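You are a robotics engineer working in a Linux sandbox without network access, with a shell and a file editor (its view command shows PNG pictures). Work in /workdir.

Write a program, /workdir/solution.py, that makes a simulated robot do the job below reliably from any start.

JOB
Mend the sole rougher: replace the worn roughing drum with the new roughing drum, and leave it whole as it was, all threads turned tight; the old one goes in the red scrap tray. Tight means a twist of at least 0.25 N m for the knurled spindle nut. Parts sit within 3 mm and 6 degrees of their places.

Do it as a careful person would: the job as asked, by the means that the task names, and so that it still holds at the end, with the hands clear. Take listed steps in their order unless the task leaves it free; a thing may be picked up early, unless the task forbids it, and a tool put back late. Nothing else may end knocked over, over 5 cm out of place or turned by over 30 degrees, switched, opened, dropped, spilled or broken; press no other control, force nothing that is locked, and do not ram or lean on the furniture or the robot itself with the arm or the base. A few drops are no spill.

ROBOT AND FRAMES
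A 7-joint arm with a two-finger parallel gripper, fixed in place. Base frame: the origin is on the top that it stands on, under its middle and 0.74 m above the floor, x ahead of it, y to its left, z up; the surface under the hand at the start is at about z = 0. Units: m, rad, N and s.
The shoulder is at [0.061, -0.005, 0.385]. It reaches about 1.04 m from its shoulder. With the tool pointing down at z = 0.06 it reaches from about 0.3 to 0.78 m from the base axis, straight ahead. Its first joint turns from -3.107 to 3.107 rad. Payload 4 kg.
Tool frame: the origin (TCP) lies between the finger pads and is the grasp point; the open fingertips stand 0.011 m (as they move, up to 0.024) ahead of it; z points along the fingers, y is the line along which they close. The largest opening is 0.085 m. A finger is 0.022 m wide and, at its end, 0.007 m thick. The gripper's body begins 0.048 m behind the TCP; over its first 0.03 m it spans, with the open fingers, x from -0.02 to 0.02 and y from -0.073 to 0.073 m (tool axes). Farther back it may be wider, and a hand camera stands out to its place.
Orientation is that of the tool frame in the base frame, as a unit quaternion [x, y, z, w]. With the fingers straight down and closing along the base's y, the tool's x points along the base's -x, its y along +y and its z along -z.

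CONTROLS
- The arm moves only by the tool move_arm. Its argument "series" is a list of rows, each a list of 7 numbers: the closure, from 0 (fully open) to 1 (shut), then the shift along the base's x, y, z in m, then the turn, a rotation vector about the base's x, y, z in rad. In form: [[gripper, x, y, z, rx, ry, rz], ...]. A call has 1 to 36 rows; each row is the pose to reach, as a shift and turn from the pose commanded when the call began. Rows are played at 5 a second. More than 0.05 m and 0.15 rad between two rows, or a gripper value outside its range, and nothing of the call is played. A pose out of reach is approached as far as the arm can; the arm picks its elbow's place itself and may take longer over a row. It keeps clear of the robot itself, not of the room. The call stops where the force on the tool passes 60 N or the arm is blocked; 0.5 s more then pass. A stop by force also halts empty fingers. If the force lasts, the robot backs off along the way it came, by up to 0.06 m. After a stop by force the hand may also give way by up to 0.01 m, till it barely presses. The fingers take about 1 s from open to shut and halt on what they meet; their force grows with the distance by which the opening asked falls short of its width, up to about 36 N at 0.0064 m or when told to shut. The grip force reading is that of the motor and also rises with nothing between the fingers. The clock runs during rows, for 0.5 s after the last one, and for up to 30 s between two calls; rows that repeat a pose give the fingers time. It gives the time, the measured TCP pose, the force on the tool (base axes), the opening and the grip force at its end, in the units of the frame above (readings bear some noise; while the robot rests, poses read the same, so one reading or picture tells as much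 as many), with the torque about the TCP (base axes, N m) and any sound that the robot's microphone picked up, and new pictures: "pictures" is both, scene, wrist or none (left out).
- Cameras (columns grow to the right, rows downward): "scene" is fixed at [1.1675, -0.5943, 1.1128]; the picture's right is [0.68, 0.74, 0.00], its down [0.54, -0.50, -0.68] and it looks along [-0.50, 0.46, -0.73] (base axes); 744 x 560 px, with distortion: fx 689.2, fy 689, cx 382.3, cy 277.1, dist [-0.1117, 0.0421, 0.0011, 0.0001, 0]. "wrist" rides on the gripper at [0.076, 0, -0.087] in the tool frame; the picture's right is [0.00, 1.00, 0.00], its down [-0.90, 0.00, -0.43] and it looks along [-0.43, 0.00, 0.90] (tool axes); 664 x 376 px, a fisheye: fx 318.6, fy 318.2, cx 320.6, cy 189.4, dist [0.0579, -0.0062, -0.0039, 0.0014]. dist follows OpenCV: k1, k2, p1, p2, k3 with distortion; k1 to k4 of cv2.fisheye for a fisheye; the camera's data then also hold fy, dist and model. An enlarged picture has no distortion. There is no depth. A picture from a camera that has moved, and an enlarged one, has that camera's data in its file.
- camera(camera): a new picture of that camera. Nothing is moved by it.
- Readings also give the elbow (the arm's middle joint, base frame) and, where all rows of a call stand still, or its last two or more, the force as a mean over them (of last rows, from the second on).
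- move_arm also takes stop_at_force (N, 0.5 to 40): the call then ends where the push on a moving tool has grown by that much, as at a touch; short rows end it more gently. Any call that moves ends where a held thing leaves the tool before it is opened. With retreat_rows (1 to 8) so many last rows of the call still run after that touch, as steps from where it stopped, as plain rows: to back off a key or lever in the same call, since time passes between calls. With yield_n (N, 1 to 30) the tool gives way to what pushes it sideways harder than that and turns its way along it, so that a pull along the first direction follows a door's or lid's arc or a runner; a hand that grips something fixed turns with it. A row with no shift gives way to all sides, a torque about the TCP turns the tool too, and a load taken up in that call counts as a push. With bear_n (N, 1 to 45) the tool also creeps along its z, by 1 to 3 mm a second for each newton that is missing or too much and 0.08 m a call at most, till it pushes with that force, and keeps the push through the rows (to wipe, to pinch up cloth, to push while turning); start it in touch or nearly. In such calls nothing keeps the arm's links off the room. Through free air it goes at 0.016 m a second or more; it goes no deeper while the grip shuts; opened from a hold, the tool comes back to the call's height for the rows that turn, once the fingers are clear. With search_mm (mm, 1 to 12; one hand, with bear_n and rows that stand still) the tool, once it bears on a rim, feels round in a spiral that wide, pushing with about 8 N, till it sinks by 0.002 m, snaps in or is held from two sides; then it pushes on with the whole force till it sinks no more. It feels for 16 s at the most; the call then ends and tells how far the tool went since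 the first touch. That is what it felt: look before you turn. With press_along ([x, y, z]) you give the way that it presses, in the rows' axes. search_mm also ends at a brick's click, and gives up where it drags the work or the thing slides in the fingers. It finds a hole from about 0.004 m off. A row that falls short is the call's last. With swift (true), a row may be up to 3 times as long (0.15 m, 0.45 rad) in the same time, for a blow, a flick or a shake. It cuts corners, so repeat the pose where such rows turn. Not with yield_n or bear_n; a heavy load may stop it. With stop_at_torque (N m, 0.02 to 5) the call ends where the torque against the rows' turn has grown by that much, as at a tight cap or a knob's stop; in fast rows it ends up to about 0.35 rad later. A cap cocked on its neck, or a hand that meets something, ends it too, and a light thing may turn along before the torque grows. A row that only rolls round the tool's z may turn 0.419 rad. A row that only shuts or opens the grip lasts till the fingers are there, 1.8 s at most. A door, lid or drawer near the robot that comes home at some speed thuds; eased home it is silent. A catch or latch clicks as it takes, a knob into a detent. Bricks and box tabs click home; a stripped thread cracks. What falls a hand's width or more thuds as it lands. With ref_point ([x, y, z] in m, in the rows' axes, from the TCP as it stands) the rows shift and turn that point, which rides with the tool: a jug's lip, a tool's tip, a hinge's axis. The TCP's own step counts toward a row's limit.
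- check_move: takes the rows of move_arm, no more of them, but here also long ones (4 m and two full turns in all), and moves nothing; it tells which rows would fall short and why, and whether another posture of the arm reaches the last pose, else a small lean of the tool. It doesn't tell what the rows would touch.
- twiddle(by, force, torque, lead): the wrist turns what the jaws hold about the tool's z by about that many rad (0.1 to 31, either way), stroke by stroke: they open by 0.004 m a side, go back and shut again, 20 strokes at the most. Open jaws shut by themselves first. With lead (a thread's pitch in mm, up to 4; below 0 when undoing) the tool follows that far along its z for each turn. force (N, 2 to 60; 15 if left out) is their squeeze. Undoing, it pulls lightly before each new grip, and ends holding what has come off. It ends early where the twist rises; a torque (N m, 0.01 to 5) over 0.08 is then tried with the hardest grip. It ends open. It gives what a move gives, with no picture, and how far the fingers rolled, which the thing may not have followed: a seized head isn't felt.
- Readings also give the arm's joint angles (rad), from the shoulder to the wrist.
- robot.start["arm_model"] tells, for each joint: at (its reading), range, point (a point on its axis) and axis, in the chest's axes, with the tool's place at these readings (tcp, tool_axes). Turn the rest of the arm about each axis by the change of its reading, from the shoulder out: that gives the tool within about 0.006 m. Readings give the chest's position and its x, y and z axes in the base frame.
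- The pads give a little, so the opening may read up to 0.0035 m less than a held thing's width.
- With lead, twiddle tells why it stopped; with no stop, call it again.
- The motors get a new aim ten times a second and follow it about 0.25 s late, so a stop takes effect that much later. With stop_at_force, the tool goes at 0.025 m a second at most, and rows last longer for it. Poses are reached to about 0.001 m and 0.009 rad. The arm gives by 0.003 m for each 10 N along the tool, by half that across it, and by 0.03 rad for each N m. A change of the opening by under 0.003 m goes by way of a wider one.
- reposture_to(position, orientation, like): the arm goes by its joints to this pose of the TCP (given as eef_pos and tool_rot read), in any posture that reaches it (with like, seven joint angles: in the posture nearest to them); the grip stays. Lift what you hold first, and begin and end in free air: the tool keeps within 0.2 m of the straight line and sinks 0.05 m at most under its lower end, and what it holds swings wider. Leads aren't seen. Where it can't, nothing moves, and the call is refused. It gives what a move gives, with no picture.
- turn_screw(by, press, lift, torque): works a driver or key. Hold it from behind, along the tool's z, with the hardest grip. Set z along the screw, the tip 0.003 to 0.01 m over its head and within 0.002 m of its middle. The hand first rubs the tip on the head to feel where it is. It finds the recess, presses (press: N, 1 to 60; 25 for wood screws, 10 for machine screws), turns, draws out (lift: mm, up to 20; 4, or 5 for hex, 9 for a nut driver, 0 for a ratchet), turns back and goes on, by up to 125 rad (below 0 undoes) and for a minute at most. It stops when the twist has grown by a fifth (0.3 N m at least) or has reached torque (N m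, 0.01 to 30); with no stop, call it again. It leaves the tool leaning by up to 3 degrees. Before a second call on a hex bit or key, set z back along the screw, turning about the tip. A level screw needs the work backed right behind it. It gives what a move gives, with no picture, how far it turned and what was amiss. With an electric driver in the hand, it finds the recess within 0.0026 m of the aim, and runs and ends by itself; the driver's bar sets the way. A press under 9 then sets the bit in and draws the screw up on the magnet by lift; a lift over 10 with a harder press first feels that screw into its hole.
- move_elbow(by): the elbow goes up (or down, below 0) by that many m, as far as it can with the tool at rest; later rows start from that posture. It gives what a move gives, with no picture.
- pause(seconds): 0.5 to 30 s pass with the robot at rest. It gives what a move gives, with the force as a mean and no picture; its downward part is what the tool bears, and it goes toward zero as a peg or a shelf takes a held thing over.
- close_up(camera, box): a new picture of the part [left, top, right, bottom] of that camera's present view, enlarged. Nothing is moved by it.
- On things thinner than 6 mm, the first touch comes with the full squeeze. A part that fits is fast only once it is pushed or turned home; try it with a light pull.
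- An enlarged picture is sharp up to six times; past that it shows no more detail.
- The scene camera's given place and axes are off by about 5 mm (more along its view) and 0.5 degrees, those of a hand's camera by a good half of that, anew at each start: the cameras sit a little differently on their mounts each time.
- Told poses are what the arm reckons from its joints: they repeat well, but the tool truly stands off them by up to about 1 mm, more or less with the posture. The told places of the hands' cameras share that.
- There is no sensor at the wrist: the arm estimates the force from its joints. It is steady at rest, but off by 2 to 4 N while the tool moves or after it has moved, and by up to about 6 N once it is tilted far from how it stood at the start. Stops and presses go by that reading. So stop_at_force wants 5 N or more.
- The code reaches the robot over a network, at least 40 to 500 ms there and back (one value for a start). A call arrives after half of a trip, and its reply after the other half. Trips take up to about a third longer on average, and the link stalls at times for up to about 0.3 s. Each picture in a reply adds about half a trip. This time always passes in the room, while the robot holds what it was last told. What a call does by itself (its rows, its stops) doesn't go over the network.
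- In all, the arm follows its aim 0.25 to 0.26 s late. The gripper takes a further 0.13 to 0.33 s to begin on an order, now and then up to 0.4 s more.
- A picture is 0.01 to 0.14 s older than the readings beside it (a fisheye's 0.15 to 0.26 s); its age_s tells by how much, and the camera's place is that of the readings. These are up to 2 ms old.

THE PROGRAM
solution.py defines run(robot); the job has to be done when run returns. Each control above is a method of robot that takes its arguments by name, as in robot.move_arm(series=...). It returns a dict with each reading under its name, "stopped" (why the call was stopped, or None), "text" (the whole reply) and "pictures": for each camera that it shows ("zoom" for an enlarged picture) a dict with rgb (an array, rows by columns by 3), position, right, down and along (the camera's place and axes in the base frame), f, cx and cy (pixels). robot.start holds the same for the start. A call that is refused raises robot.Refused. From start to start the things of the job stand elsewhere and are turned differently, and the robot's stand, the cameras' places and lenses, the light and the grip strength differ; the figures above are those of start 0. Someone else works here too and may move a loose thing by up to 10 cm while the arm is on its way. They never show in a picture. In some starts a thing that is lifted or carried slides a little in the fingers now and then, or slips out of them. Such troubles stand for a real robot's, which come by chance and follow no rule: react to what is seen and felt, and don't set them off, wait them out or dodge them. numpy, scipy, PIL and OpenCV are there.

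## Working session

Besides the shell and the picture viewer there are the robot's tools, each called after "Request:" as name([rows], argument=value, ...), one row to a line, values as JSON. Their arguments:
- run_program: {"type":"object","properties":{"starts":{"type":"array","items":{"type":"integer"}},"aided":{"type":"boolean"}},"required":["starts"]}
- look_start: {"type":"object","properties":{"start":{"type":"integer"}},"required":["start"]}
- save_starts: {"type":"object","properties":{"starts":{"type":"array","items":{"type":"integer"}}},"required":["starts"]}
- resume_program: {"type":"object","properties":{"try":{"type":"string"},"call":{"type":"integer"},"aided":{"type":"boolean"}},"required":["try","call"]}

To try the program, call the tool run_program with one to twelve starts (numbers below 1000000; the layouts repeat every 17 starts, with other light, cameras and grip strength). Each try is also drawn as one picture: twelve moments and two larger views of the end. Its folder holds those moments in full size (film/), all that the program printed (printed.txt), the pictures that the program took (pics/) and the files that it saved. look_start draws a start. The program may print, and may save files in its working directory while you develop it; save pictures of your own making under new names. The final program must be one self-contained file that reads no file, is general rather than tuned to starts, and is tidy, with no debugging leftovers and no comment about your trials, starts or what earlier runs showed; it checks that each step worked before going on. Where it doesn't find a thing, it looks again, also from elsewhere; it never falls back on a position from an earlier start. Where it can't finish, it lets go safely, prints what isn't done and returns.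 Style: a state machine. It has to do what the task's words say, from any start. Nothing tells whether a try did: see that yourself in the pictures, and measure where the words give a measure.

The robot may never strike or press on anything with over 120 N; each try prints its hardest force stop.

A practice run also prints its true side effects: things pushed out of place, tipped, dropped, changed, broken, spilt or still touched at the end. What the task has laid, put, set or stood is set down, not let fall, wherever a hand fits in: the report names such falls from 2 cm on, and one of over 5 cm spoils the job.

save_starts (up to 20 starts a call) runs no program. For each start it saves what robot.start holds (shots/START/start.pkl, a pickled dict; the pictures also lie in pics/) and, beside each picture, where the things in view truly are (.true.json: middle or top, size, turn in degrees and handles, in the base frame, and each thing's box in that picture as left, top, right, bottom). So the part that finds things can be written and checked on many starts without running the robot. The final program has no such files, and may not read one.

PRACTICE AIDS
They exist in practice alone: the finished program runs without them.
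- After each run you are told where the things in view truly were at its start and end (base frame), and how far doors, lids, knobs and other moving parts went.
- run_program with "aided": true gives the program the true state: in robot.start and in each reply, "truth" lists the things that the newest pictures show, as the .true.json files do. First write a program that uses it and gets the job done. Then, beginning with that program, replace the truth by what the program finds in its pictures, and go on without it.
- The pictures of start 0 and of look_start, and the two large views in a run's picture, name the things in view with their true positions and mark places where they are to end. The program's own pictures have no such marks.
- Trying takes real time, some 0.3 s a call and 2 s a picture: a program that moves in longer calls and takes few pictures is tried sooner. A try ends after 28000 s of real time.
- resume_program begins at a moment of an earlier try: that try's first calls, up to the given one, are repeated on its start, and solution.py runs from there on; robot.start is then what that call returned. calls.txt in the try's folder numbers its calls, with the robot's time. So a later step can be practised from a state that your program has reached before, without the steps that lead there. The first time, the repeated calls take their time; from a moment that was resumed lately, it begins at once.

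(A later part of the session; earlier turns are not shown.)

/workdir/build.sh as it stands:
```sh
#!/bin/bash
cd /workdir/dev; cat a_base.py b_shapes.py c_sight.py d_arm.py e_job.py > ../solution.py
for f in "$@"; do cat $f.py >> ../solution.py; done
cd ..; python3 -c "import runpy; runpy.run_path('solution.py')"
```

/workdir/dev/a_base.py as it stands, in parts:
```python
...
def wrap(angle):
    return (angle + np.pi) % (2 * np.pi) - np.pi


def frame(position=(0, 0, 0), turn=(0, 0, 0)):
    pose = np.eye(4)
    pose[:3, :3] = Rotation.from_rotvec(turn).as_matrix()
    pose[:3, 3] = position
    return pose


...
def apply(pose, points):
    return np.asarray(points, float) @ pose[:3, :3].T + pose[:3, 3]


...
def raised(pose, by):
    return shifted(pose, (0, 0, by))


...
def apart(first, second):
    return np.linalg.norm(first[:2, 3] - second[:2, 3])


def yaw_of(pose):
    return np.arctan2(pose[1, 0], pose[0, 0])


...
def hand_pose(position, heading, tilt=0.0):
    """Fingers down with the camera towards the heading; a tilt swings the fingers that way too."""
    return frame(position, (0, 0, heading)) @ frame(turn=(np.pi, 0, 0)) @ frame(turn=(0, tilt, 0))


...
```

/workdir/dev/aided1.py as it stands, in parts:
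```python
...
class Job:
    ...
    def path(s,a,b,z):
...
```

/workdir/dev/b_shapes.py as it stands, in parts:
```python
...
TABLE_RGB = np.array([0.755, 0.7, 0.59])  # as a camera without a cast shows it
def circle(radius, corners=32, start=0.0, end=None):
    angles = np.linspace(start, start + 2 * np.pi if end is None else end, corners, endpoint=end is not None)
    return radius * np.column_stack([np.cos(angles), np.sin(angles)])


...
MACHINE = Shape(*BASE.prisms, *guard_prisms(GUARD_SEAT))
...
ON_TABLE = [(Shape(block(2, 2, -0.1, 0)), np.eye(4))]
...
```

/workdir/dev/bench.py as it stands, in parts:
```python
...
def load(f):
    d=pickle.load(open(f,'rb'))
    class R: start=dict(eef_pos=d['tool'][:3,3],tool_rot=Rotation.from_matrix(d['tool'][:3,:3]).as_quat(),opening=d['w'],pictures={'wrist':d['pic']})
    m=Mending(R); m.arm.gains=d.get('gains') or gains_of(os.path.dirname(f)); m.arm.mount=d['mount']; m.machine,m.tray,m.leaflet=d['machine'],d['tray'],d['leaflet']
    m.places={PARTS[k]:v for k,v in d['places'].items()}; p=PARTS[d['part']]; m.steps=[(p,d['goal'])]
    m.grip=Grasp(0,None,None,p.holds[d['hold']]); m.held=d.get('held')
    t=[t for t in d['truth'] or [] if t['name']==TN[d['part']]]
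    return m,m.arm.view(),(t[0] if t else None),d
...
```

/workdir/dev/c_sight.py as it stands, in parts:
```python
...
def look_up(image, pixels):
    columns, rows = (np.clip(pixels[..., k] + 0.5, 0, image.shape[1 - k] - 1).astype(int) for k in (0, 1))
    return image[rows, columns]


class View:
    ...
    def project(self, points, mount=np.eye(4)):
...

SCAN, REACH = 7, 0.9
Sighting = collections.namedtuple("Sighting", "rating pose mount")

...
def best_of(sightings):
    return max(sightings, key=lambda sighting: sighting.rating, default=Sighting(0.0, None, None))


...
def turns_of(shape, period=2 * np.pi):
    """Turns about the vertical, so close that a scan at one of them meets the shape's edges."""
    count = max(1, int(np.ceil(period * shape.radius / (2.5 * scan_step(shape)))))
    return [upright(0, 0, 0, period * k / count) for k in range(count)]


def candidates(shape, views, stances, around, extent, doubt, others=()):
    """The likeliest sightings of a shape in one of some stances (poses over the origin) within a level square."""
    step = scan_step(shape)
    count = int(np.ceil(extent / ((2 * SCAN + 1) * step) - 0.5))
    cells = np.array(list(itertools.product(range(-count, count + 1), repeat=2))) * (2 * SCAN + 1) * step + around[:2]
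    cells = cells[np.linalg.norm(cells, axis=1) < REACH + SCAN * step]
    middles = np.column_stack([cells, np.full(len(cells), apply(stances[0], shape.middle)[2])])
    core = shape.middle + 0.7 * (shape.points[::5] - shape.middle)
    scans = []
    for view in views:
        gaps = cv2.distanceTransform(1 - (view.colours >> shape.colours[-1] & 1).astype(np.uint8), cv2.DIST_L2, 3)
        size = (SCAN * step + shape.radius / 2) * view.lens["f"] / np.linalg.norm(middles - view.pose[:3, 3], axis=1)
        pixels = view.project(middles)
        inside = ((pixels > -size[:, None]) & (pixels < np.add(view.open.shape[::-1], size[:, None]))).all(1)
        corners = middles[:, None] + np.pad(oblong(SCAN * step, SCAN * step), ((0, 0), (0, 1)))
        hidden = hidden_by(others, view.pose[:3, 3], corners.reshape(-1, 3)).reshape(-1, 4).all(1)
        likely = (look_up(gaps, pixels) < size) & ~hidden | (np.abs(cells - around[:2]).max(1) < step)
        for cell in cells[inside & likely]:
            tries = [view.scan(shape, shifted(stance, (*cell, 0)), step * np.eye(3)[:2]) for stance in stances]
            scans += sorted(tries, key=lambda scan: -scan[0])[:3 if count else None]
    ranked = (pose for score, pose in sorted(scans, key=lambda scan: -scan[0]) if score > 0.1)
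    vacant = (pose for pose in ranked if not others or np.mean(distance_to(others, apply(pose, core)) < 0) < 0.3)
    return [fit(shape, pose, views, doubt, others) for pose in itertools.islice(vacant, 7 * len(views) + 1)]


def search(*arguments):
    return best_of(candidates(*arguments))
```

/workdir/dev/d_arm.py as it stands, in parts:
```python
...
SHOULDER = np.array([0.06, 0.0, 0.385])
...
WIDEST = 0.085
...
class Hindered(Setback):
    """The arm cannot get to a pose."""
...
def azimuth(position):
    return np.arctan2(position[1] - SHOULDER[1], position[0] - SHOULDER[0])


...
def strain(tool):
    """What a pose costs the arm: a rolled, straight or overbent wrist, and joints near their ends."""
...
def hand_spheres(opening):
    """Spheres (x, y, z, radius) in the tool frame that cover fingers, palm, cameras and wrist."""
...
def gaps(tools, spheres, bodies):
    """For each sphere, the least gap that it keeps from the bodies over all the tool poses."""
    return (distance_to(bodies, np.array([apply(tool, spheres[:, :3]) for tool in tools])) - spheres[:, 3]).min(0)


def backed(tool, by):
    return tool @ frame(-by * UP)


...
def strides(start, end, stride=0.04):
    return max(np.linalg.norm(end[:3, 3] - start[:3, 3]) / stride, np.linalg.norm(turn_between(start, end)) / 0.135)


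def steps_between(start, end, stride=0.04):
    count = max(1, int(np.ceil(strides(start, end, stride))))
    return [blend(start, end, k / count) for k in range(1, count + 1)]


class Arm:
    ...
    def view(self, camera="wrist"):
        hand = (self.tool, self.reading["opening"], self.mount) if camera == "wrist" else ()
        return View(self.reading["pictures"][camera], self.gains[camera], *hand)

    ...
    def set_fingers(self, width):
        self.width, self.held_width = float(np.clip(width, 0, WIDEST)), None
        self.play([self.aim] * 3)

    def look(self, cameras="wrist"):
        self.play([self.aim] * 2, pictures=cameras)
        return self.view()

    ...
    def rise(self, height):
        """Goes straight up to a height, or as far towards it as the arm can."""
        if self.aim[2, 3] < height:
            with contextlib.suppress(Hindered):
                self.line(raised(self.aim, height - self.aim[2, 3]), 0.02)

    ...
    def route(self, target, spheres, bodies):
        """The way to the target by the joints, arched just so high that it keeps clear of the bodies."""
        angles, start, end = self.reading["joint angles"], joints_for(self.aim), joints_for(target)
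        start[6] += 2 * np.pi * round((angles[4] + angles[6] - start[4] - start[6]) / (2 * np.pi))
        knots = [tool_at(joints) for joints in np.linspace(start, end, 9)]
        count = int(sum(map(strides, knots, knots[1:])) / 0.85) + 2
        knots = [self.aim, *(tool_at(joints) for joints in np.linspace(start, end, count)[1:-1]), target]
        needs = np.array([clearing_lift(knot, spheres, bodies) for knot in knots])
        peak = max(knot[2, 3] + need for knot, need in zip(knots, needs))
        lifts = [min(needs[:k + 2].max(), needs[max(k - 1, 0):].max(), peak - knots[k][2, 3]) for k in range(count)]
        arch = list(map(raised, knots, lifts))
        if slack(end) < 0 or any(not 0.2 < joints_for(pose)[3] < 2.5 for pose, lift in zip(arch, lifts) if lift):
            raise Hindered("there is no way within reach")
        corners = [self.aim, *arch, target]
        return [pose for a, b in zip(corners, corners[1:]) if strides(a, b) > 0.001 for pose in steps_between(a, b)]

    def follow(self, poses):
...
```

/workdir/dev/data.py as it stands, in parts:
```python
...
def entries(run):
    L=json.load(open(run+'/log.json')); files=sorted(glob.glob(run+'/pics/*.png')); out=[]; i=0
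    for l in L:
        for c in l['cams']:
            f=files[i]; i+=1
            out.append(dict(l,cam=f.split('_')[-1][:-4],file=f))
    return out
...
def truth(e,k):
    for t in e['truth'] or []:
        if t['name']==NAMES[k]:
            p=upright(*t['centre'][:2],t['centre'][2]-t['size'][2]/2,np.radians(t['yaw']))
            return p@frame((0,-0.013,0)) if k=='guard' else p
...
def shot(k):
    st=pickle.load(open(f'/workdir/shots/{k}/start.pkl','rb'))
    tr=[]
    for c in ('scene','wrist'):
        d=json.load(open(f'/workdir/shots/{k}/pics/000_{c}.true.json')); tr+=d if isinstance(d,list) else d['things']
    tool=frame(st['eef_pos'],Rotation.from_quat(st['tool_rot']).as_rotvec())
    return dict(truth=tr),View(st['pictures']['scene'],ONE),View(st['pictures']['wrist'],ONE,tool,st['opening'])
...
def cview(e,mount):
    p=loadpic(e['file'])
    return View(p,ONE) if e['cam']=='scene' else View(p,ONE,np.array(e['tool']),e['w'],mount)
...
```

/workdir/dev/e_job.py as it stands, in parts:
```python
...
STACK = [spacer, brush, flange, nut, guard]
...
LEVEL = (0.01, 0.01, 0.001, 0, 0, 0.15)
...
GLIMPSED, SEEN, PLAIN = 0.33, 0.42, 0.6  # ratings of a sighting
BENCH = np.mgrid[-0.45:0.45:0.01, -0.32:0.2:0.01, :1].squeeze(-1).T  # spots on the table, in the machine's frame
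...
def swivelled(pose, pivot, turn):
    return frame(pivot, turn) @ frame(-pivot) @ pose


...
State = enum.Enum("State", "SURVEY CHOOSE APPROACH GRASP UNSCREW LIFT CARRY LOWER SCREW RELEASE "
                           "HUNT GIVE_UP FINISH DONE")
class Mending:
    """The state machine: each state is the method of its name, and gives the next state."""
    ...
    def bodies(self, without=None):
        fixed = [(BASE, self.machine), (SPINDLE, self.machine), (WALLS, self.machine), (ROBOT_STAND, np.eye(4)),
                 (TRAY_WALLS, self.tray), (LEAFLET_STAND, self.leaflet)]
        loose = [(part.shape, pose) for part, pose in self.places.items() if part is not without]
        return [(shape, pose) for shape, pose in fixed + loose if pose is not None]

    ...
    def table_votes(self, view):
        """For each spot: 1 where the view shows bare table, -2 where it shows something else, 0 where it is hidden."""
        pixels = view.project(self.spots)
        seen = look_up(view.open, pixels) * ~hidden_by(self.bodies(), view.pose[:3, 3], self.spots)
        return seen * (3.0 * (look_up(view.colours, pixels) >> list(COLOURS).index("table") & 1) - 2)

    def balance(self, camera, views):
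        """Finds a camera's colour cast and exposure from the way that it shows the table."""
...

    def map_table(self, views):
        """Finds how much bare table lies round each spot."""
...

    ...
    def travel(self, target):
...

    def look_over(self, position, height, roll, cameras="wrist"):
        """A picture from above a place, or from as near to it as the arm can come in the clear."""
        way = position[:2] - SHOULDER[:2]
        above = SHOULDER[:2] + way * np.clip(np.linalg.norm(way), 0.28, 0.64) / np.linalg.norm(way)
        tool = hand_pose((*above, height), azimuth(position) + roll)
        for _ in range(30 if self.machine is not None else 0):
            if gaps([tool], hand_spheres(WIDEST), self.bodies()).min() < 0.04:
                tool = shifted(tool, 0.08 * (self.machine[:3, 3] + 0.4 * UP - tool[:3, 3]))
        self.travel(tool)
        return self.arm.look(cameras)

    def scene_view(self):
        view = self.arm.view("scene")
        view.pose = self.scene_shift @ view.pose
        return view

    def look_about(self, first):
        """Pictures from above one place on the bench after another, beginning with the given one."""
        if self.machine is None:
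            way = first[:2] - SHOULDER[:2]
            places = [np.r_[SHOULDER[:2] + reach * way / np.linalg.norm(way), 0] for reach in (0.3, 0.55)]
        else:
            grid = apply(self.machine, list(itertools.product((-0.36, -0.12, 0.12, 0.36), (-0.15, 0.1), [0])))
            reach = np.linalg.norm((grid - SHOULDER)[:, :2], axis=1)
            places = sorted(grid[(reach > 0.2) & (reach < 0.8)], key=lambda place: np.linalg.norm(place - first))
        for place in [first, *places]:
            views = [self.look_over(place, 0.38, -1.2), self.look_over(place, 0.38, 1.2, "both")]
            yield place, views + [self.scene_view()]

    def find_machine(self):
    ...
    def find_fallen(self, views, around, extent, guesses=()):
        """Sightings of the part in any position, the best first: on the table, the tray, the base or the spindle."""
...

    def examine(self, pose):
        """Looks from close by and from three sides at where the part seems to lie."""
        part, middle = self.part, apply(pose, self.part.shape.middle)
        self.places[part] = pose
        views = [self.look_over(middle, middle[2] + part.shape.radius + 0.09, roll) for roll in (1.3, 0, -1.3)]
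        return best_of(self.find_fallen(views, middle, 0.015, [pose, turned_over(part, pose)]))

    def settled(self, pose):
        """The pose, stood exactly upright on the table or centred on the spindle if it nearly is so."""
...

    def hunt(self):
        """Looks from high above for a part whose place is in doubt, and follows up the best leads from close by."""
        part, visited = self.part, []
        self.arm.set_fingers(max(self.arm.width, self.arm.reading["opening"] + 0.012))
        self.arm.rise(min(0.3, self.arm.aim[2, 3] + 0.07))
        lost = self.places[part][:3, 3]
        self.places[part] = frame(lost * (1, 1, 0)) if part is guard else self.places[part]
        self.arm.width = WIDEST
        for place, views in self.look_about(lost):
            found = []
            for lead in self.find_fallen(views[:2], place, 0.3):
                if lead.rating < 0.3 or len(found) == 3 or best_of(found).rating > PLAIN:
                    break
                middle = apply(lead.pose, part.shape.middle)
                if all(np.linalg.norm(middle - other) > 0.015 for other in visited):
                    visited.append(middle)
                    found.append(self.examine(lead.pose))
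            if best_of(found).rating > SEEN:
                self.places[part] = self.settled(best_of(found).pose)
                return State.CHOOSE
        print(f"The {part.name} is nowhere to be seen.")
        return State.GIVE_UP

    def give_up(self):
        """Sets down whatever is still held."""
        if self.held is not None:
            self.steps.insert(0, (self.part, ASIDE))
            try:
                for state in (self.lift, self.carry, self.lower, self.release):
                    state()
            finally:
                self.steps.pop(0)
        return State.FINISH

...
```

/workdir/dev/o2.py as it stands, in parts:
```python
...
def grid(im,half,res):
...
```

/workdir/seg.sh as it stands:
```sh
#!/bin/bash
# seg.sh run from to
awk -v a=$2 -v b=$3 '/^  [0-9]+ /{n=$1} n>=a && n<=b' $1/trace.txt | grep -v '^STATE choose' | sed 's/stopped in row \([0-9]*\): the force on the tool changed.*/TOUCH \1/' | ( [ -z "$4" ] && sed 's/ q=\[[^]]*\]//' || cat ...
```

```bash
cd /workdir && python3 - <<'EOF'
p='dev/c_sight.py'; s=open(p).read()
s=s.replace("SCAN, REACH = 7, 0.9\n","SCAN = 7  # grid steps to either side in one scan\nNEAREST, FARTHEST = 0.19, 1.02  # from the robot's axis\n")
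s=s.replace("    cells = cells[np.linalg.norm(cells, axis=1) < REACH + SCAN * step]\n",
"    reach = np.linalg.norm(cells, axis=1)\n    cells = cells[(reach > NEAREST) & (reach < FARTHEST)]\n")
open(p,'w').write(s)
p='dev/e_job.py'; s=open(p).read()
a=s.index('    def look_over('); b=s.index('    def scene_view(')
s=s[:a]+'''    def look_over(self, position, height, roll, cameras="wrist"):
        """A picture of a place from above, with the hand leant and drawn back no more than reach and room demand."""
        above, options = hand_pose((*position[:2], height), azimuth(position) + roll), []
        for lean, axis, back in itertools.product((0, 0.25, 0.5, 0.75), circle(1, 8), (0, 0.1, 0.2)):
            tool = backed(swivelled(above, position * (1, 1, 0), np.r_[lean * axis, 0]), back)
            options.append((strain(tool) + 10 * lean + 40 * back, tool))
        for cost, tool in sorted(options, key=lambda option: option[0]):
            if cost < np.inf and gaps([tool], hand_spheres(WIDEST), ON_TABLE + self.bodies()).min() > 0.04:
                self.travel(tool)
                return self.arm.look(cameras)
        raise Hindered("there is no view of the place")

'''+s[b:]
s=s.replace('''            grid = apply(self.machine, list(itertools.product((-0.36, -0.12, 0.12, 0.36), (-0.15, 0.1), [0])))
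            reach = np.linalg.norm((grid - SHOULDER)[:, :2], axis=1)
            places = sorted(grid[(reach > 0.2) & (reach < 0.8)], key=lambda place: np.linalg.norm(place - first))
        for place in [first, *places]:
            views = [self.look_over(place, 0.38, -1.2), self.look_over(place, 0.38, 1.2, "both")]
            yield place, views + [self.scene_view()]
''','''            grid = apply(self.machine, list(itertools.product((-0.4, -0.14, 0.14, 0.42), (-0.1, 0.22), [0])))
            reach = np.linalg.norm((grid - SHOULDER)[:, :2], axis=1)
            places = sorted(grid[(reach > 0.2) & (reach < 0.9)], key=lambda place: np.linalg.norm(place - first))
        for place in [first, *places]:
            with contextlib.suppress(Hindered):
                views = [self.look_over(place, 0.38, -1.2), self.look_over(place, 0.38, 1.2, "both")]
                yield place, views + [self.scene_view()]
''')
a=s.index('    def hunt('); b=s.index('    def give_up(')
s=s[:a]+'''    def leads(self, lost):
        """Poses in which the part seems to lie, as seen from high above: at most three new ones from each place."""
        known = []
        for place, views in self.look_about(lost):
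            enough = len(known) + 3
            for lead in self.find_fallen(views[:2], place, 0.35):
                middle = apply(lead.pose, self.part.shape.middle)
                fresh = all(np.linalg.norm(middle - other) > 0.015 for other in known)
                if fresh and lead.rating > 0.3 and len(known) < enough:
                    known.append(middle)
                    yield lead.pose

    def hunt(self):
        """Follows up the leads to a part whose place is in doubt, till one of them is beyond doubt."""
        part, found = self.part, []
        self.arm.set_fingers(max(self.arm.width, self.arm.reading["opening"] + 0.012))
        self.arm.rise(min(0.3, self.arm.aim[2, 3] + 0.07))
        lost = self.places[part][:3, 3]
        self.places[part] = frame(lost * (1, 1, 0)) if part is guard else self.places[part]
        self.arm.width = WIDEST
        for pose in self.leads(lost):
            with contextlib.suppress(Hindered):
                found.append(self.examine(pose))
            if best_of(found).rating > (SEEN if part is guard else PLAIN):
                break
        if best_of(found).rating < SEEN:
            print(f"The {part.name} is nowhere to be seen.")
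            return State.GIVE_UP
        self.places[part] = self.settled(best_of(found).pose)
        return State.CHOOSE

'''+s[b:]
# keep the helper with the other ways of looking
a=s.index('    def leads('); b=s.index('    def hunt(')
leads=s[a:b]; s=s[:a]+s[b:]
s=s.replace('    def examine(self',leads+'    def examine(self')
open(p,'w').write(s)
EOF
./build.sh z_log; awk 'length>120' dev/[a-e]_*.py; grep -n REACH dev/[a-e]_*.py; cat dev/plan.py | head -40; sed -n 30,46p runs/028_start216/calls.txt | tr '\n' ';'; ./seg.sh runs/028_start216 33 40
```

```text
        shades = np.vstack([look_up(view.image, view.project(self.spots[self.table_votes(view) > 0])) for view in views])
exec(open('/workdir/dev/data.py').read())
import sys
class R: start=dict(eef_pos=[.4,0,.4],tool_rot=[0,1,0,0],opening=.085)
def setup(k):
    e,sc,wr=shot(k)
    m=Mending(R); g=truth(e,'guard'); m.machine=upright(*g[:2,3],0,yaw_of(g)); m.tray=other(e,'tray')
    L=other(e,'leaflet'); m.leaflet=L
    m.places={p:raised(m.machine,p.seat) for p in [worn_drum,*STACK]}; m.places[new_drum]=truth(e,'new')
    x, y = np.meshgrid(np.arange(-0.45, 0.45, 0.01), np.arange(-0.32, 0.2, 0.01))
    cells = apply(m.machine, np.column_stack([x.ravel(), y.ravel(), np.zeros(x.size)]))
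    bare=(distance_to(m.bodies()+[(TRAY,m.tray)],cells+.003*UP)>0.005)&(y.ravel()>-.245)
    bare=np.pad(bare.reshape(x.shape),1).astype(np.uint8)
    m.spots,m.room=cells,0.01*cv2.distanceTransform(bare,cv2.DIST_L2,5)[1:-1,1:-1].ravel()
    def go(target):
        load=np.zeros((0,3)) if m.held is None else apply(m.held,m.part.shape.points[::5])
        sp=np.vstack([hand_spheres(m.arm.width),np.pad(load,((0,0),(0,1)))])
        m.arm.reading={'joint angles':joints_for(m.arm.aim)}
        try: n=len(m.arm.route(target,sp,ON_TABLE+m.bodies()))
        except Hindered: n='NOWAY'
        m.arm.aim=target; return n
    return m,go
def tilt(t): return np.arctan2(t[2,0],-t[2,2])
if __name__=='__main__':
  for k in map(int,sys.argv[1:]):
    m,go=setup(k); print('==',k,m.machine[:2,3],'tray',m.tray[:2,3],'drum',m.places[new_drum][:2,3])
    m.arm.aim=hand_pose(m.machine[:3,3]+.38*UP,azimuth(m.machine[:3,3]))
    while m.steps:
        t=time.time()
        try:
            m.plan_grasp(); g=m.grip; m.arm.width=opening_for(g.hold)
            n1=go(backed(g.tool,.12)); m.held=inverse(g.tool)@g.pose; del m.places[m.part]
            m.arm.aim=raised(g.tool,m.hover_height(g.pose))
            tool=m.plan_setting(); n2=go(raised(tool,m.hover_height(m.setting)))
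        except Setback as e: print('   FAIL',m.part.name,e); break
        if m.goal==ASIDE: print('     ',m.part.name,'room %.3f reach %.2f strain %.2f'%(m.room_at(m.setting[None,:3,3],m.part)[0],np.linalg.norm(m.setting[:2,3]-SHOULDER[:2]),strain(tool)))
        bad=m.goal!=m.steps[0][1] or 'NOWAY' in (n1,n2)
        if bad or 'drum' in m.part.name or g.cost>2.5 or strain(tool)>1.2: print('  ',m.part.name,m.goal,'BAD' if bad else '','cost %.2f tilt %.2f'%(g.cost,tilt(g.tool)),joints_for(g.tool)[[1,3,5,6]],'->',joints_for(tool)[[1,3,5,6]],n1,n2,'%.1fs'%(time.time()-t))
        m.places[m.part]=m.setting; m.held=None; m.arm.aim=backed(tool,.07); m.steps.pop(0)
30 126.0 s twiddle;31 198.3 s twiddle;32 267.4 s twiddle;33 268.6 s move_arm;34 273.1 s move_arm;35 276.9 s move_arm;36 277.7 s move_arm;37 279.7 s move_arm;38 281.5 s move_arm;39 282.8 s move_arm;40 285.6 s move_arm;41 286.6 s move_arm;42 291.2 s move_arm;43 292.0 s move_arm;44 293.0 s move_arm;45 325.1 s move_arm;46 326.1 s move_arm;  33 move_arm[3] t=268.6 p=[0.3202, 0.145, 0.1713] F=[0.2, 0.8, -0.6] w=0.036 g=40.5 
  34 move_arm[20] t=273.1 p=[0.3209, 0.1451, 0.1736] F=[0.5, 0.8, -0.4] w=0.036 g=41.1 
  35 move_arm[16] t=276.9 p=[0.3218, 0.1455, 0.1753] F=[1.1, 0.8, -1.3] w=0.036 g=40.6 
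STATE lift spindle nut laid aside
  36 move_arm[1] t=277.7 p=[0.321, 0.1448, 0.1865] F=[-0.7, 1.0, -0.6] w=0.036 g=40.8 
STATE carry spindle nut laid aside
  37 move_arm[11] t=279.7 p=[0.477, 0.2332, 0.1509] F=[0.6, 1.9, 1.6] w=0.029 g=0.0 ['stopped in row 8: the held thing left the tool; the commanded pose is now the measured one']
SETBACK State.CARRY Dropped('it has left the fingers')
STATE hunt spindle nut laid aside
  38 move_arm[3] t=281.5 p=[0.4756, 0.2323, 0.1493] F=[-0.2, 1.1, 0.4] w=0.0413 g=0.0 
  39 move_arm[4] t=282.8 p=[0.4753, 0.2331, 0.2194] F=[-0.2, 0.9, -0.1] w=0.0413 g=0.0 
  40 move_arm[11] t=285.6 p=[0.4761, 0.2329, 0.3793] F=[-0.3, 0.3, 0.7] w=0.0851 g=0.0 
```

```bash
cd /workdir && python3 - <<'EOF'
p='dev/d_arm.py'; s=open(p).read()
s=s.replace('''        corners = [self.aim, *arch, target]
        return [pose for a, b in zip(corners, corners[1:]) if strides(a, b) > 0.001 for pose in steps_between(a, b)]
''','''        legs = [leg for leg in itertools.pairwise([self.aim, *arch, target]) if strides(*leg) > 0.001]
        return [pose for leg in legs for pose in steps_between(*leg, 0.018 if self.held_width else 0.04)]
''')
open(p,'w').write(s)
p='dev/e_job.py'; s=open(p).read()
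s=s.replace('''        shades = np.vstack([look_up(view.image, view.project(self.spots[self.table_votes(view) > 0])) for view in views])
''','''        shades = np.vstack([look_up(view.image, view.project(self.spots))[self.table_votes(view) > 0] for view in views])
''').replace('''        shades = np.vstack([look_up(view.image, view.project(self.spots))[self.table_votes(view) > 0] for view in views])
        if len(shades) > 50:
            self.arm.gains[camera] = TABLE_RGB / np.percentile(shades, 40, axis=0)
''','''        rgb = np.vstack([look_up(view.image, view.project(self.spots))[self.table_votes(view) > 0] for view in views])
        if len(rgb) > 50:
            self.arm.gains[camera] = TABLE_RGB / np.percentile(rgb, 40, axis=0)
''')
open(p,'w').write(s)
EOF
./build.sh z_log; awk 'length>120' dev/[a-e]_*.py; python3 --version
export OMP_NUM_THREADS=1 OPENBLAS_NUM_THREADS=1; cat > /tmp/t12.py <<'EOF'
exec(open('/workdir/dev/data.py').read())
import sys
for k in map(int,sys.argv[1:]):
    e,sc,wr=shot(k); g=truth(e,'guard'); t=time.time()
    ss=[search(MACHINE,[v],turns_of(MACHINE),SHOULDER,0.85,LEVEL) for v in (sc,wr)]
    print(k,k%17,*['%.2f %s'%(s.rating,'-' if s.pose is None or g is None else '%.0fmm %.0fdeg'%(1e3*apart(s.pose,g),np.degrees(wrap(yaw_of(s.pose)-yaw_of(g))))) for s in ss],'%.0fs'%(time.time()-t),flush=True)
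EOF
python3 /tmp/t12.py $(seq 300 319) > /tmp/a.txt & python3 /tmp/t12.py $(seq 320 339) > /tmp/b.txt; wait; paste /tmp/a.txt /tmp/b.txt
```

```text
Python 3.13.15
300 11 0.70 6mm -1deg 0.71 5mm -1deg 2s	320 14 0.74 12mm 0deg 0.71 3mm -0deg 2s
301 12 0.77 17mm 0deg 0.28 35mm 2deg 1s	321 15 0.69 3mm -0deg 0.73 4mm -0deg 2s
302 13 0.72 11mm -1deg 0.86 4mm -0deg 1s	322 16 0.67 14mm -1deg 0.68 1mm -0deg 2s
303 14 0.77 16mm -0deg 0.71 1mm 0deg 2s	323 0 0.75 4mm 1deg 0.72 2mm 0deg 2s
304 15 0.66 7mm -1deg 0.70 3mm 1deg 2s	324 1 0.77 10mm -0deg 0.60 6mm 0deg 2s
305 16 0.72 20mm -1deg 0.64 6mm 0deg 2s	325 2 0.77 8mm 0deg 0.63 3mm 0deg 2s
306 0 0.66 13mm -1deg 0.69 3mm -0deg 2s	326 3 0.72 11mm -1deg 0.73 2mm -0deg 2s
307 1 0.69 21mm -0deg 0.55 3mm 0deg 2s	327 4 0.70 17mm -0deg 0.72 2mm -0deg 2s
308 2 0.76 2mm -0deg 0.66 3mm -0deg 2s	328 5 0.76 13mm -0deg 0.78 1mm 0deg 2s
309 3 0.69 10mm 1deg 0.80 2mm -0deg 2s	329 6 0.68 26mm -0deg 0.66 5mm 0deg 2s
310 4 0.72 3mm 0deg 0.73 1mm -0deg 2s	330 7 0.77 16mm 1deg 0.79 3mm -0deg 2s
311 5 0.72 9mm 0deg 0.74 1mm 0deg 2s	331 8 0.65 17mm -0deg 0.57 4mm -0deg 2s
312 6 0.76 2mm -0deg 0.72 2mm -0deg 2s	332 9 0.71 13mm 1deg 0.78 2mm 0deg 2s
313 7 0.79 8mm 1deg 0.69 1mm 0deg 2s	333 10 0.74 12mm -1deg 0.00 - 1s
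314 8 0.55 17mm -1deg 0.56 4mm -1deg 2s	334 11 0.72 8mm -0deg 0.65 1mm -0deg 2s
315 9 0.67 4mm -1deg 0.27 46mm 79deg 3s	335 12 0.71 18mm -0deg 0.74 2mm 0deg 2s
316 10 0.72 8mm -1deg 0.75 3mm -0deg 2s	336 13 0.66 10mm 1deg 0.78 2mm 0deg 2s
317 11 0.75 6mm 0deg 0.69 3mm -0deg 2s	337 14 0.69 6mm 1deg 0.73 1mm 0deg 2s
318 12 0.72 23mm 0deg 0.63 4mm -2deg 2s	338 15 0.72 16mm 0deg 0.76 0mm 0deg 2s
319 13 0.74 9mm 0deg 0.73 4mm -0deg 2s	339 16 0.76 3mm -0deg 0.82 3mm -1deg 2s
```

```bash
cd /workdir && cat > dev/mkres.py <<'EOF'
# usage: mkres.py pkl n_steps_done state  -> dev/z_res.py
exec(open('/workdir/dev/bench.py').read())
import sys,base64
f=sys.argv[1]; m,v,t,d=load(f); run=os.path.dirname(f); es=entries(run)
m.spots=apply(m.machine,BENCH.reshape(-1,3)); places=m.places
m.places={guard:raised(m.machine,.034)}
vs=[cview(e,m.arm.mount) for e in es if e['tag'].startswith('survey') and e['cam']=='wrist'][:6]
m.balance('wrist',vs); m.map_table(vs)
S=dict(machine=m.machine,tray=m.tray,leaflet=m.leaflet,spots=m.spots,room=m.room); 
blob=base64.b64encode(pickle.dumps((S,{p.name:q for p,q in places.items()},m.arm.mount,m.arm.gains))).decode()
open('/workdir/dev/z_res.py','w').write(f'''
import base64
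def _survey(m):
    S,places,m.arm.mount,m.arm.gains=_pickle.loads(base64.b64decode("{blob}"))
    m.__dict__.update(S); m.places={{p:places[p.name] for p in [*STACK,worn_drum,new_drum] if p.name in places}}
    m.steps=m.steps[{sys.argv[2]}:]; m.fallen=True; m.arm.width=m.arm.reading['opening']
    return State.{sys.argv[3]}
Mending.survey=_survey
''')
EOF
python3 dev/mkres.py runs/028_start216/fallen_044.pkl 1 HUNT; echo "STEPS=STEPS[:3]" > dev/z_three.py; ./build.sh z_log z_res z_three
```

```text
(no output)
```

Request:
resume_program(try="028_start216", call=37, aided=true)

```text
start 216: the program ran to its end; ended at 411 s after 63 calls; force stops 0; side effects: none; picture: runs/032_start216/film.png
truly, at the start (base frame, m): new roughing drum middle [0.538, -0.026, 0.018], turned 121.0 degrees; brass brush middle [0.32, 0.145, 0.104], turned 0.0 degrees; clamp flange middle [0.32, 0.145, 0.122], turned 0.0 degrees; spindle guard middle [0.32, 0.158, 0.107], turned 0.0 degrees; knurled spindle nut middle [0.32, 0.145, 0.137], turned 0.0 degrees; worn roughing drum middle [0.32, 0.145, 0.06], turned 0.0 degrees; red scrap tray top [0.541, 0.121, 0.004], turned -9.0 degrees
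truly, at the end (base frame, m): new roughing drum middle [0.538, -0.026, 0.018], turned 121.0 degrees; brass brush middle [0.32, 0.145, 0.104], turned 0.0 degrees; clamp flange middle [0.53, 0.264, 0.006], turned -6.0 degrees; spindle guard middle [0.421, -0.002, 0.073], turned 0.0 degrees; knurled spindle nut middle [0.704, 0.137, 0.009], turned -123.0 degrees; worn roughing drum middle [0.32, 0.145, 0.06], turned 0.0 degrees; red scrap tray top [0.541, 0.121, 0.004], turned -9.0 degrees; red scrap tray middle [0.541, 0.121, 0.02], turned -9.0 degrees; leaflet middle [0.239, 0.359, 0.133], turned -6.0 degrees
The sole rougher is mended.
cpu 16
```

```bash
cd /workdir && ./seg.sh runs/032_start216 0 45 q | cut -c1-230
```

```text
STATE survey guard laid aside
  SURVEY tray [540.5 121.6   0.2] leaflet [241.  359.9   2.2] drum [539.1 -26.1  -0.4] gains [113.4 107.8  99.9] [105.8 101.5  96.5]
STATE hunt spindle nut laid aside
  1 move_arm[3] t=281.5 p=[0.4754, 0.2323, 0.1494] F=[-0.2, 1.1, 0.4] w=0.0413 g=0.0 q=[0.4, 0.73, -0.17, 1.73, 0.17, 0.7, -0.13] 
  2 move_arm[4] t=282.8 p=[0.4753, 0.2328, 0.2195] F=[-0.2, 0.9, -0.1] w=0.0413 g=0.1 q=[0.38, 0.61, -0.19, 1.67, 0.14, 0.88, -0.11] 
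  3 move_arm[11] t=285.6 p=[0.4761, 0.2331, 0.3795] F=[-0.3, 0.4, 0.8] w=0.0851 g=0.0 q=[0.57, 0.42, 0.1, 1.41, -0.04, 1.32, -1.16] 
  4 move_arm[2 wrist] t=286.6 p=[0.4763, 0.233, 0.379] F=[-0.7, 0.5, 0.6] w=0.0851 g=0.0 q=[0.57, 0.42, 0.1, 1.4, -0.04, 1.32, -1.16] 
  5 move_arm[11] t=289.6 p=[0.4766, 0.2328, 0.3794] F=[-0.9, 0.8, 0.0] w=0.0851 g=0.0 q=[0.4, 0.44, -0.17, 1.39, 0.07, 1.33, -0.0] 
  6 move_arm[10] t=292.2 p=[0.4763, 0.2329, 0.38] F=[-0.8, 0.7, 0.8] w=0.0851 g=0.0 q=[0.24, 0.46, -0.42, 1.4, 0.19, 1.33, 1.04] 
  7 move_arm[2 both] t=293.1 p=[0.4763, 0.233, 0.3799] F=[-1.3, 0.4, 0.5] w=0.0851 g=0.0 q=[0.24, 0.46, -0.42, 1.4, 0.19, 1.33, 1.04] 
  FALLEN hunt spindle nut 0.70 err=[ 6.3  5.2 -7.2] lean=91.6/90 yaw=-17.0
  8 move_arm[9] t=300.2 p=[0.6018, 0.4287, 0.2598] F=[0.4, 0.5, -0.5] w=0.0851 g=0.1 q=[0.25, 0.87, -0.56, 1.23, 0.14, 0.75, 1.31] 
  9 move_arm[8] t=302.6 p=[0.7519, 0.4702, 0.089] F=[0.4, -0.6, -0.8] w=0.0851 g=0.0 q=[0.4, 1.26, -0.32, 1.06, 0.24, 0.13, 1.3] 
  10 move_arm[2 wrist] t=303.5 p=[0.7517, 0.4705, 0.089] F=[-0.1, -0.4, -0.3] w=0.0851 g=0.0 q=[0.4, 1.26, -0.32, 1.06, 0.24, 0.12, 1.3] 
  11 move_arm[13] t=306.9 p=[0.7692, 0.4881, 0.1062] F=[0.7, 0.4, -0.4] w=0.0851 g=0.1 q=[0.56, 1.38, -0.04, 0.47, -0.09, 0.81, 0.11] 
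  12 move_arm[2 wrist] t=307.9 p=[0.7693, 0.488, 0.1066] F=[0.2, 0.7, -0.8] w=0.0851 g=0.0 q=[0.56, 1.38, -0.04, 0.47, -0.09, 0.81, 0.12] 
  13 move_arm[12] t=310.9 p=[0.7691, 0.488, 0.1072] F=[0.5, 1.0, -0.9] w=0.0851 g=0.0 q=[0.59, 1.38, 0.13, 0.48, -0.3, 0.82, -1.12] 
  14 move_arm[2 wrist] t=311.9 p=[0.7691, 0.4881, 0.1063] F=[0.6, 0.8, 0.0] w=0.0851 g=0.0 q=[0.59, 1.38, 0.13, 0.47, -0.3, 0.82, -1.12] 
  FALLEN hunt spindle nut 0.62 err=[1.6 1.7 0.7] lean=89.1/90 yaw=7.8
STATE approach spindle nut laid aside
  15 move_arm[10] t=319.1 p=[0.743, 0.4673, 0.1258] F=[0.2, 0.7, -0.2] w=0.0545 g=0.0 q=[0.49, 1.16, -0.15, 1.07, -0.05, 0.25, -0.11] 
  16 move_arm[1] t=319.9 p=[0.7431, 0.4674, 0.1261] F=[0.2, 1.1, -0.4] w=0.0545 g=0.1 q=[0.49, 1.16, -0.15, 1.07, -0.05, 0.25, -0.11] 
  17 move_arm[2 wrist] t=320.9 p=[0.7431, 0.4674, 0.126] F=[0.3, 1.4, -0.3] w=0.0545 g=0.2 q=[0.49, 1.16, -0.15, 1.07, -0.05, 0.25, -0.11] 
  SIGHT approach spindle nut 0.58 err=[ 2.3  2.4 -1.6] lean=89.1/90 yaw=4.8
  18 move_arm[3] t=322.3 p=[0.7816, 0.5026, 0.0619] F=[0.9, 0.5, -0.6] w=0.0545 g=0.0 q=[0.52, 1.4, -0.14, 0.7, -0.05, 0.38, -0.11] 
  19 move_arm[2 wrist] t=323.2 p=[0.7815, 0.5024, 0.0617] F=[-0.1, 0.5, -0.7] w=0.0545 g=0.1 q=[0.52, 1.4, -0.14, 0.7, -0.05, 0.38, -0.11] 
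  SIGHT approach spindle nut 0.55 err=[ 2.3  1.6 -0.4] lean=87.9/90 yaw=-8.3
STATE grasp spindle nut laid aside
  grip cost 15.72 [0.58, 1.53, 0.0, 0.48, -0.23, 0.44, -0.06]
  20 move_arm[1] t=324.3 p=[0.7852, 0.5058, 0.0545] F=[0.9, 0.9, -0.3] w=0.0545 g=0.0 q=[0.53, 1.42, -0.13, 0.69, -0.05, 0.34, -0.12] 
  21 move_arm[6] t=326.1 p=[0.7998, 0.5186, 0.0309] F=[0.2, -0.5, -0.3] w=0.0545 g=0.0 q=[0.55, 1.54, -0.12, 0.47, -0.05, 0.44, -0.13] 
  22 move_arm[3] t=328.3 p=[0.8, 0.5185, 0.0311] F=[0.2, 0.0, 0.3] w=0.037 g=23.8 q=[0.55, 1.54, -0.12, 0.48, -0.05, 0.44, -0.13] 
STATE lift spindle nut laid aside
  23 move_arm[4] t=329.7 p=[0.8002, 0.5186, 0.086] F=[0.6, -0.1, -1.0] w=0.037 g=24.7 q=[0.55, 1.43, -0.11, 0.55, -0.05, 0.48, -0.14] 
STATE carry spindle nut laid aside
  24 move_arm[10] t=332.5 p=[0.7791, 0.3712, 0.0601] F=[0.0, 0.4, -2.4] w=0.037 g=24.4 q=[0.26, 1.39, -0.34, 0.65, -0.03, 0.76, 0.4] 
  25 move_arm[10] t=335.1 p=[0.7314, 0.26, 0.063] F=[0.6, 0.4, -1.8] w=0.037 g=24.0 q=[-0.07, 1.43, -0.61, 0.75, -0.05, 0.99, 1.04] 
  26 move_elbow[0] t=337.4 p=[0.7315, 0.2606, 0.063] F=[-0.1, -0.3, -2.6] w=0.037 g=24.1 q=[0.11, 1.36, 0.01, 0.76, -0.76, 1.1, 1.31] ['out of reach, approached as far as the arm can: row 1']
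  27 move_arm[10] t=340.1 p=[0.7011, 0.1476, 0.0811] F=[1.5, -0.8, -3.6] w=0.037 g=24.0 q=[-0.31, 1.54, -0.29, 0.77, -0.84, 1.35, 2.23] 
  28 move_arm[2 wrist] t=341.2 p=[0.7018, 0.1472, 0.0814] F=[2.0, -1.0, -3.5] w=0.037 g=24.2 q=[-0.31, 1.53, -0.29, 0.78, -0.84, 1.35, 2.24] 
  HELD carry spindle nut 0.37 shift=[-0.8  0.1 -0.4] err=[-0.2  2.3  0.3] lean=59.6/62 yaw=-11.7
STATE lower spindle nut laid aside
  29 move_arm[2] t=342.3 p=[0.7018, 0.1478, 0.0423] F=[1.9, -1.2, -4.6] w=0.037 g=24.3 q=[-0.3, 1.62, -0.3, 0.7, -0.84, 1.35, 2.26] 
  30 move_arm[5] t=344.2 p=[0.7004, 0.1481, 0.0272] F=[0.8, 0.0, -2.9] w=0.037 g=23.8 q=[-0.3, 1.66, -0.3, 0.65, -0.83, 1.36, 2.25] ["TOUCH 5
STATE release spindle nut laid aside
  31 move_arm[3] t=345.7 p=[0.7007, 0.148, 0.0272] F=[1.7, -1.6, -3.7] w=0.0502 g=0.1 q=[-0.3, 1.66, -0.3, 0.65, -0.83, 1.36, 2.25] 
  32 move_arm[5] t=347.3 p=[0.7009, 0.0834, 0.0543] F=[2.1, -0.6, -3.6] w=0.0502 g=0.1 q=[-0.38, 1.63, -0.28, 0.6, -0.79, 1.47, 2.22] 
STATE hunt spindle nut laid aside
  33 move_arm[3] t=348.9 p=[0.7007, 0.0837, 0.054] F=[1.7, -0.5, -4.1] w=0.0627 g=0.0 q=[-0.38, 1.64, -0.28, 0.59, -0.79, 1.47, 2.22] 
  34 move_arm[4] t=350.2 p=[0.7006, 0.0838, 0.125] F=[1.3, -0.6, -3.5] w=0.0627 g=0.1 q=[-0.4, 1.48, -0.3, 0.74, -0.79, 1.45, 2.19] 
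  35 move_arm[14] t=353.6 p=[0.6837, 0.1375, 0.2182] F=[1.1, -0.3, -1.8] w=0.0851 g=0.1 q=[-0.0, 1.21, 0.1, 0.54, -0.6, 1.7, 0.5] 
  36 move_arm[13] t=356.9 p=[0.7009, 0.1542, 0.3791] F=[0.2, 0.7, -0.4] w=0.0851 g=0.0 q=[0.31, 1.0, 0.48, 0.34, -0.42, 1.83, -1.11] 
  37 move_arm[2 wrist] t=357.8 p=[0.701, 0.1544, 0.3794] F=[0.0, 1.2, -1.1] w=0.0851 g=0.1 q=[0.3, 1.0, 0.48, 0.34, -0.42, 1.84, -1.11] 
  38 move_arm[11] t=360.8 p=[0.7012, 0.1546, 0.3793] F=[-0.1, 0.1, 0.2] w=0.0851 g=0.1 q=[0.3, 1.0, 0.41, 0.32, -0.36, 1.84, 0.13] 
  39 move_arm[10] t=363.4 p=[0.7014, 0.1546, 0.3794] F=[-0.3, -0.9, 0.5] w=0.0851 g=0.1 q=[0.28, 1.0, 0.28, 0.34, -0.24, 1.82, 1.25] 
  40 move_arm[2 both] t=364.3 p=[0.7013, 0.1549, 0.3802] F=[-0.2, -0.5, 0.5] w=0.0851 g=0.0 q=[0.28, 1.0, 0.28, 0.34, -0.25, 1.82, 1.25] 
  FALLEN hunt spindle nut 0.85 err=[ 0.2  1.3 -2.6] lean=1.8/0 yaw=-15.8
  41 move_arm[8] t=369.9 p=[0.7041, 0.1386, 0.1176] F=[-0.6, 0.3, -0.5] w=0.0851 g=0.0 q=[0.32, 1.12, 0.28, 0.93, -0.29, 1.12, 1.45] 
  42 move_arm[2 wrist] t=370.9 p=[0.7041, 0.1386, 0.1174] F=[-0.8, 0.9, 0.1] w=0.0851 g=0.0 q=[0.32, 1.12, 0.28, 0.93, -0.29, 1.12, 1.45] 
  43 move_arm[12] t=373.9 p=[0.704, 0.1387, 0.1165] F=[0.4, 0.8, 0.6] w=0.0851 g=0.0 q=[0.41, 1.15, 0.53, 0.94, -0.54, 1.17, 0.27] 
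  44 move_elbow[0] t=375.6 p=[0.7046, 0.1383, 0.1173] F=[0.2, 0.8, -0.8] w=0.0851 g=0.1 q=[0.26, 1.12, 0.15, 0.92, -0.15, 1.11, 0.09] ['out of reach, approached as far as the arm can: row 1']
  45 move_arm[2 wrist] t=376.6 p=[0.7043, 0.1383, 0.1169] F=[0.8, 0.5, -0.8] w=0.0851 g=0.1 q=[0.26, 1.12, 0.15, 0.92, -0.15, 1.11, 0.09] 
```

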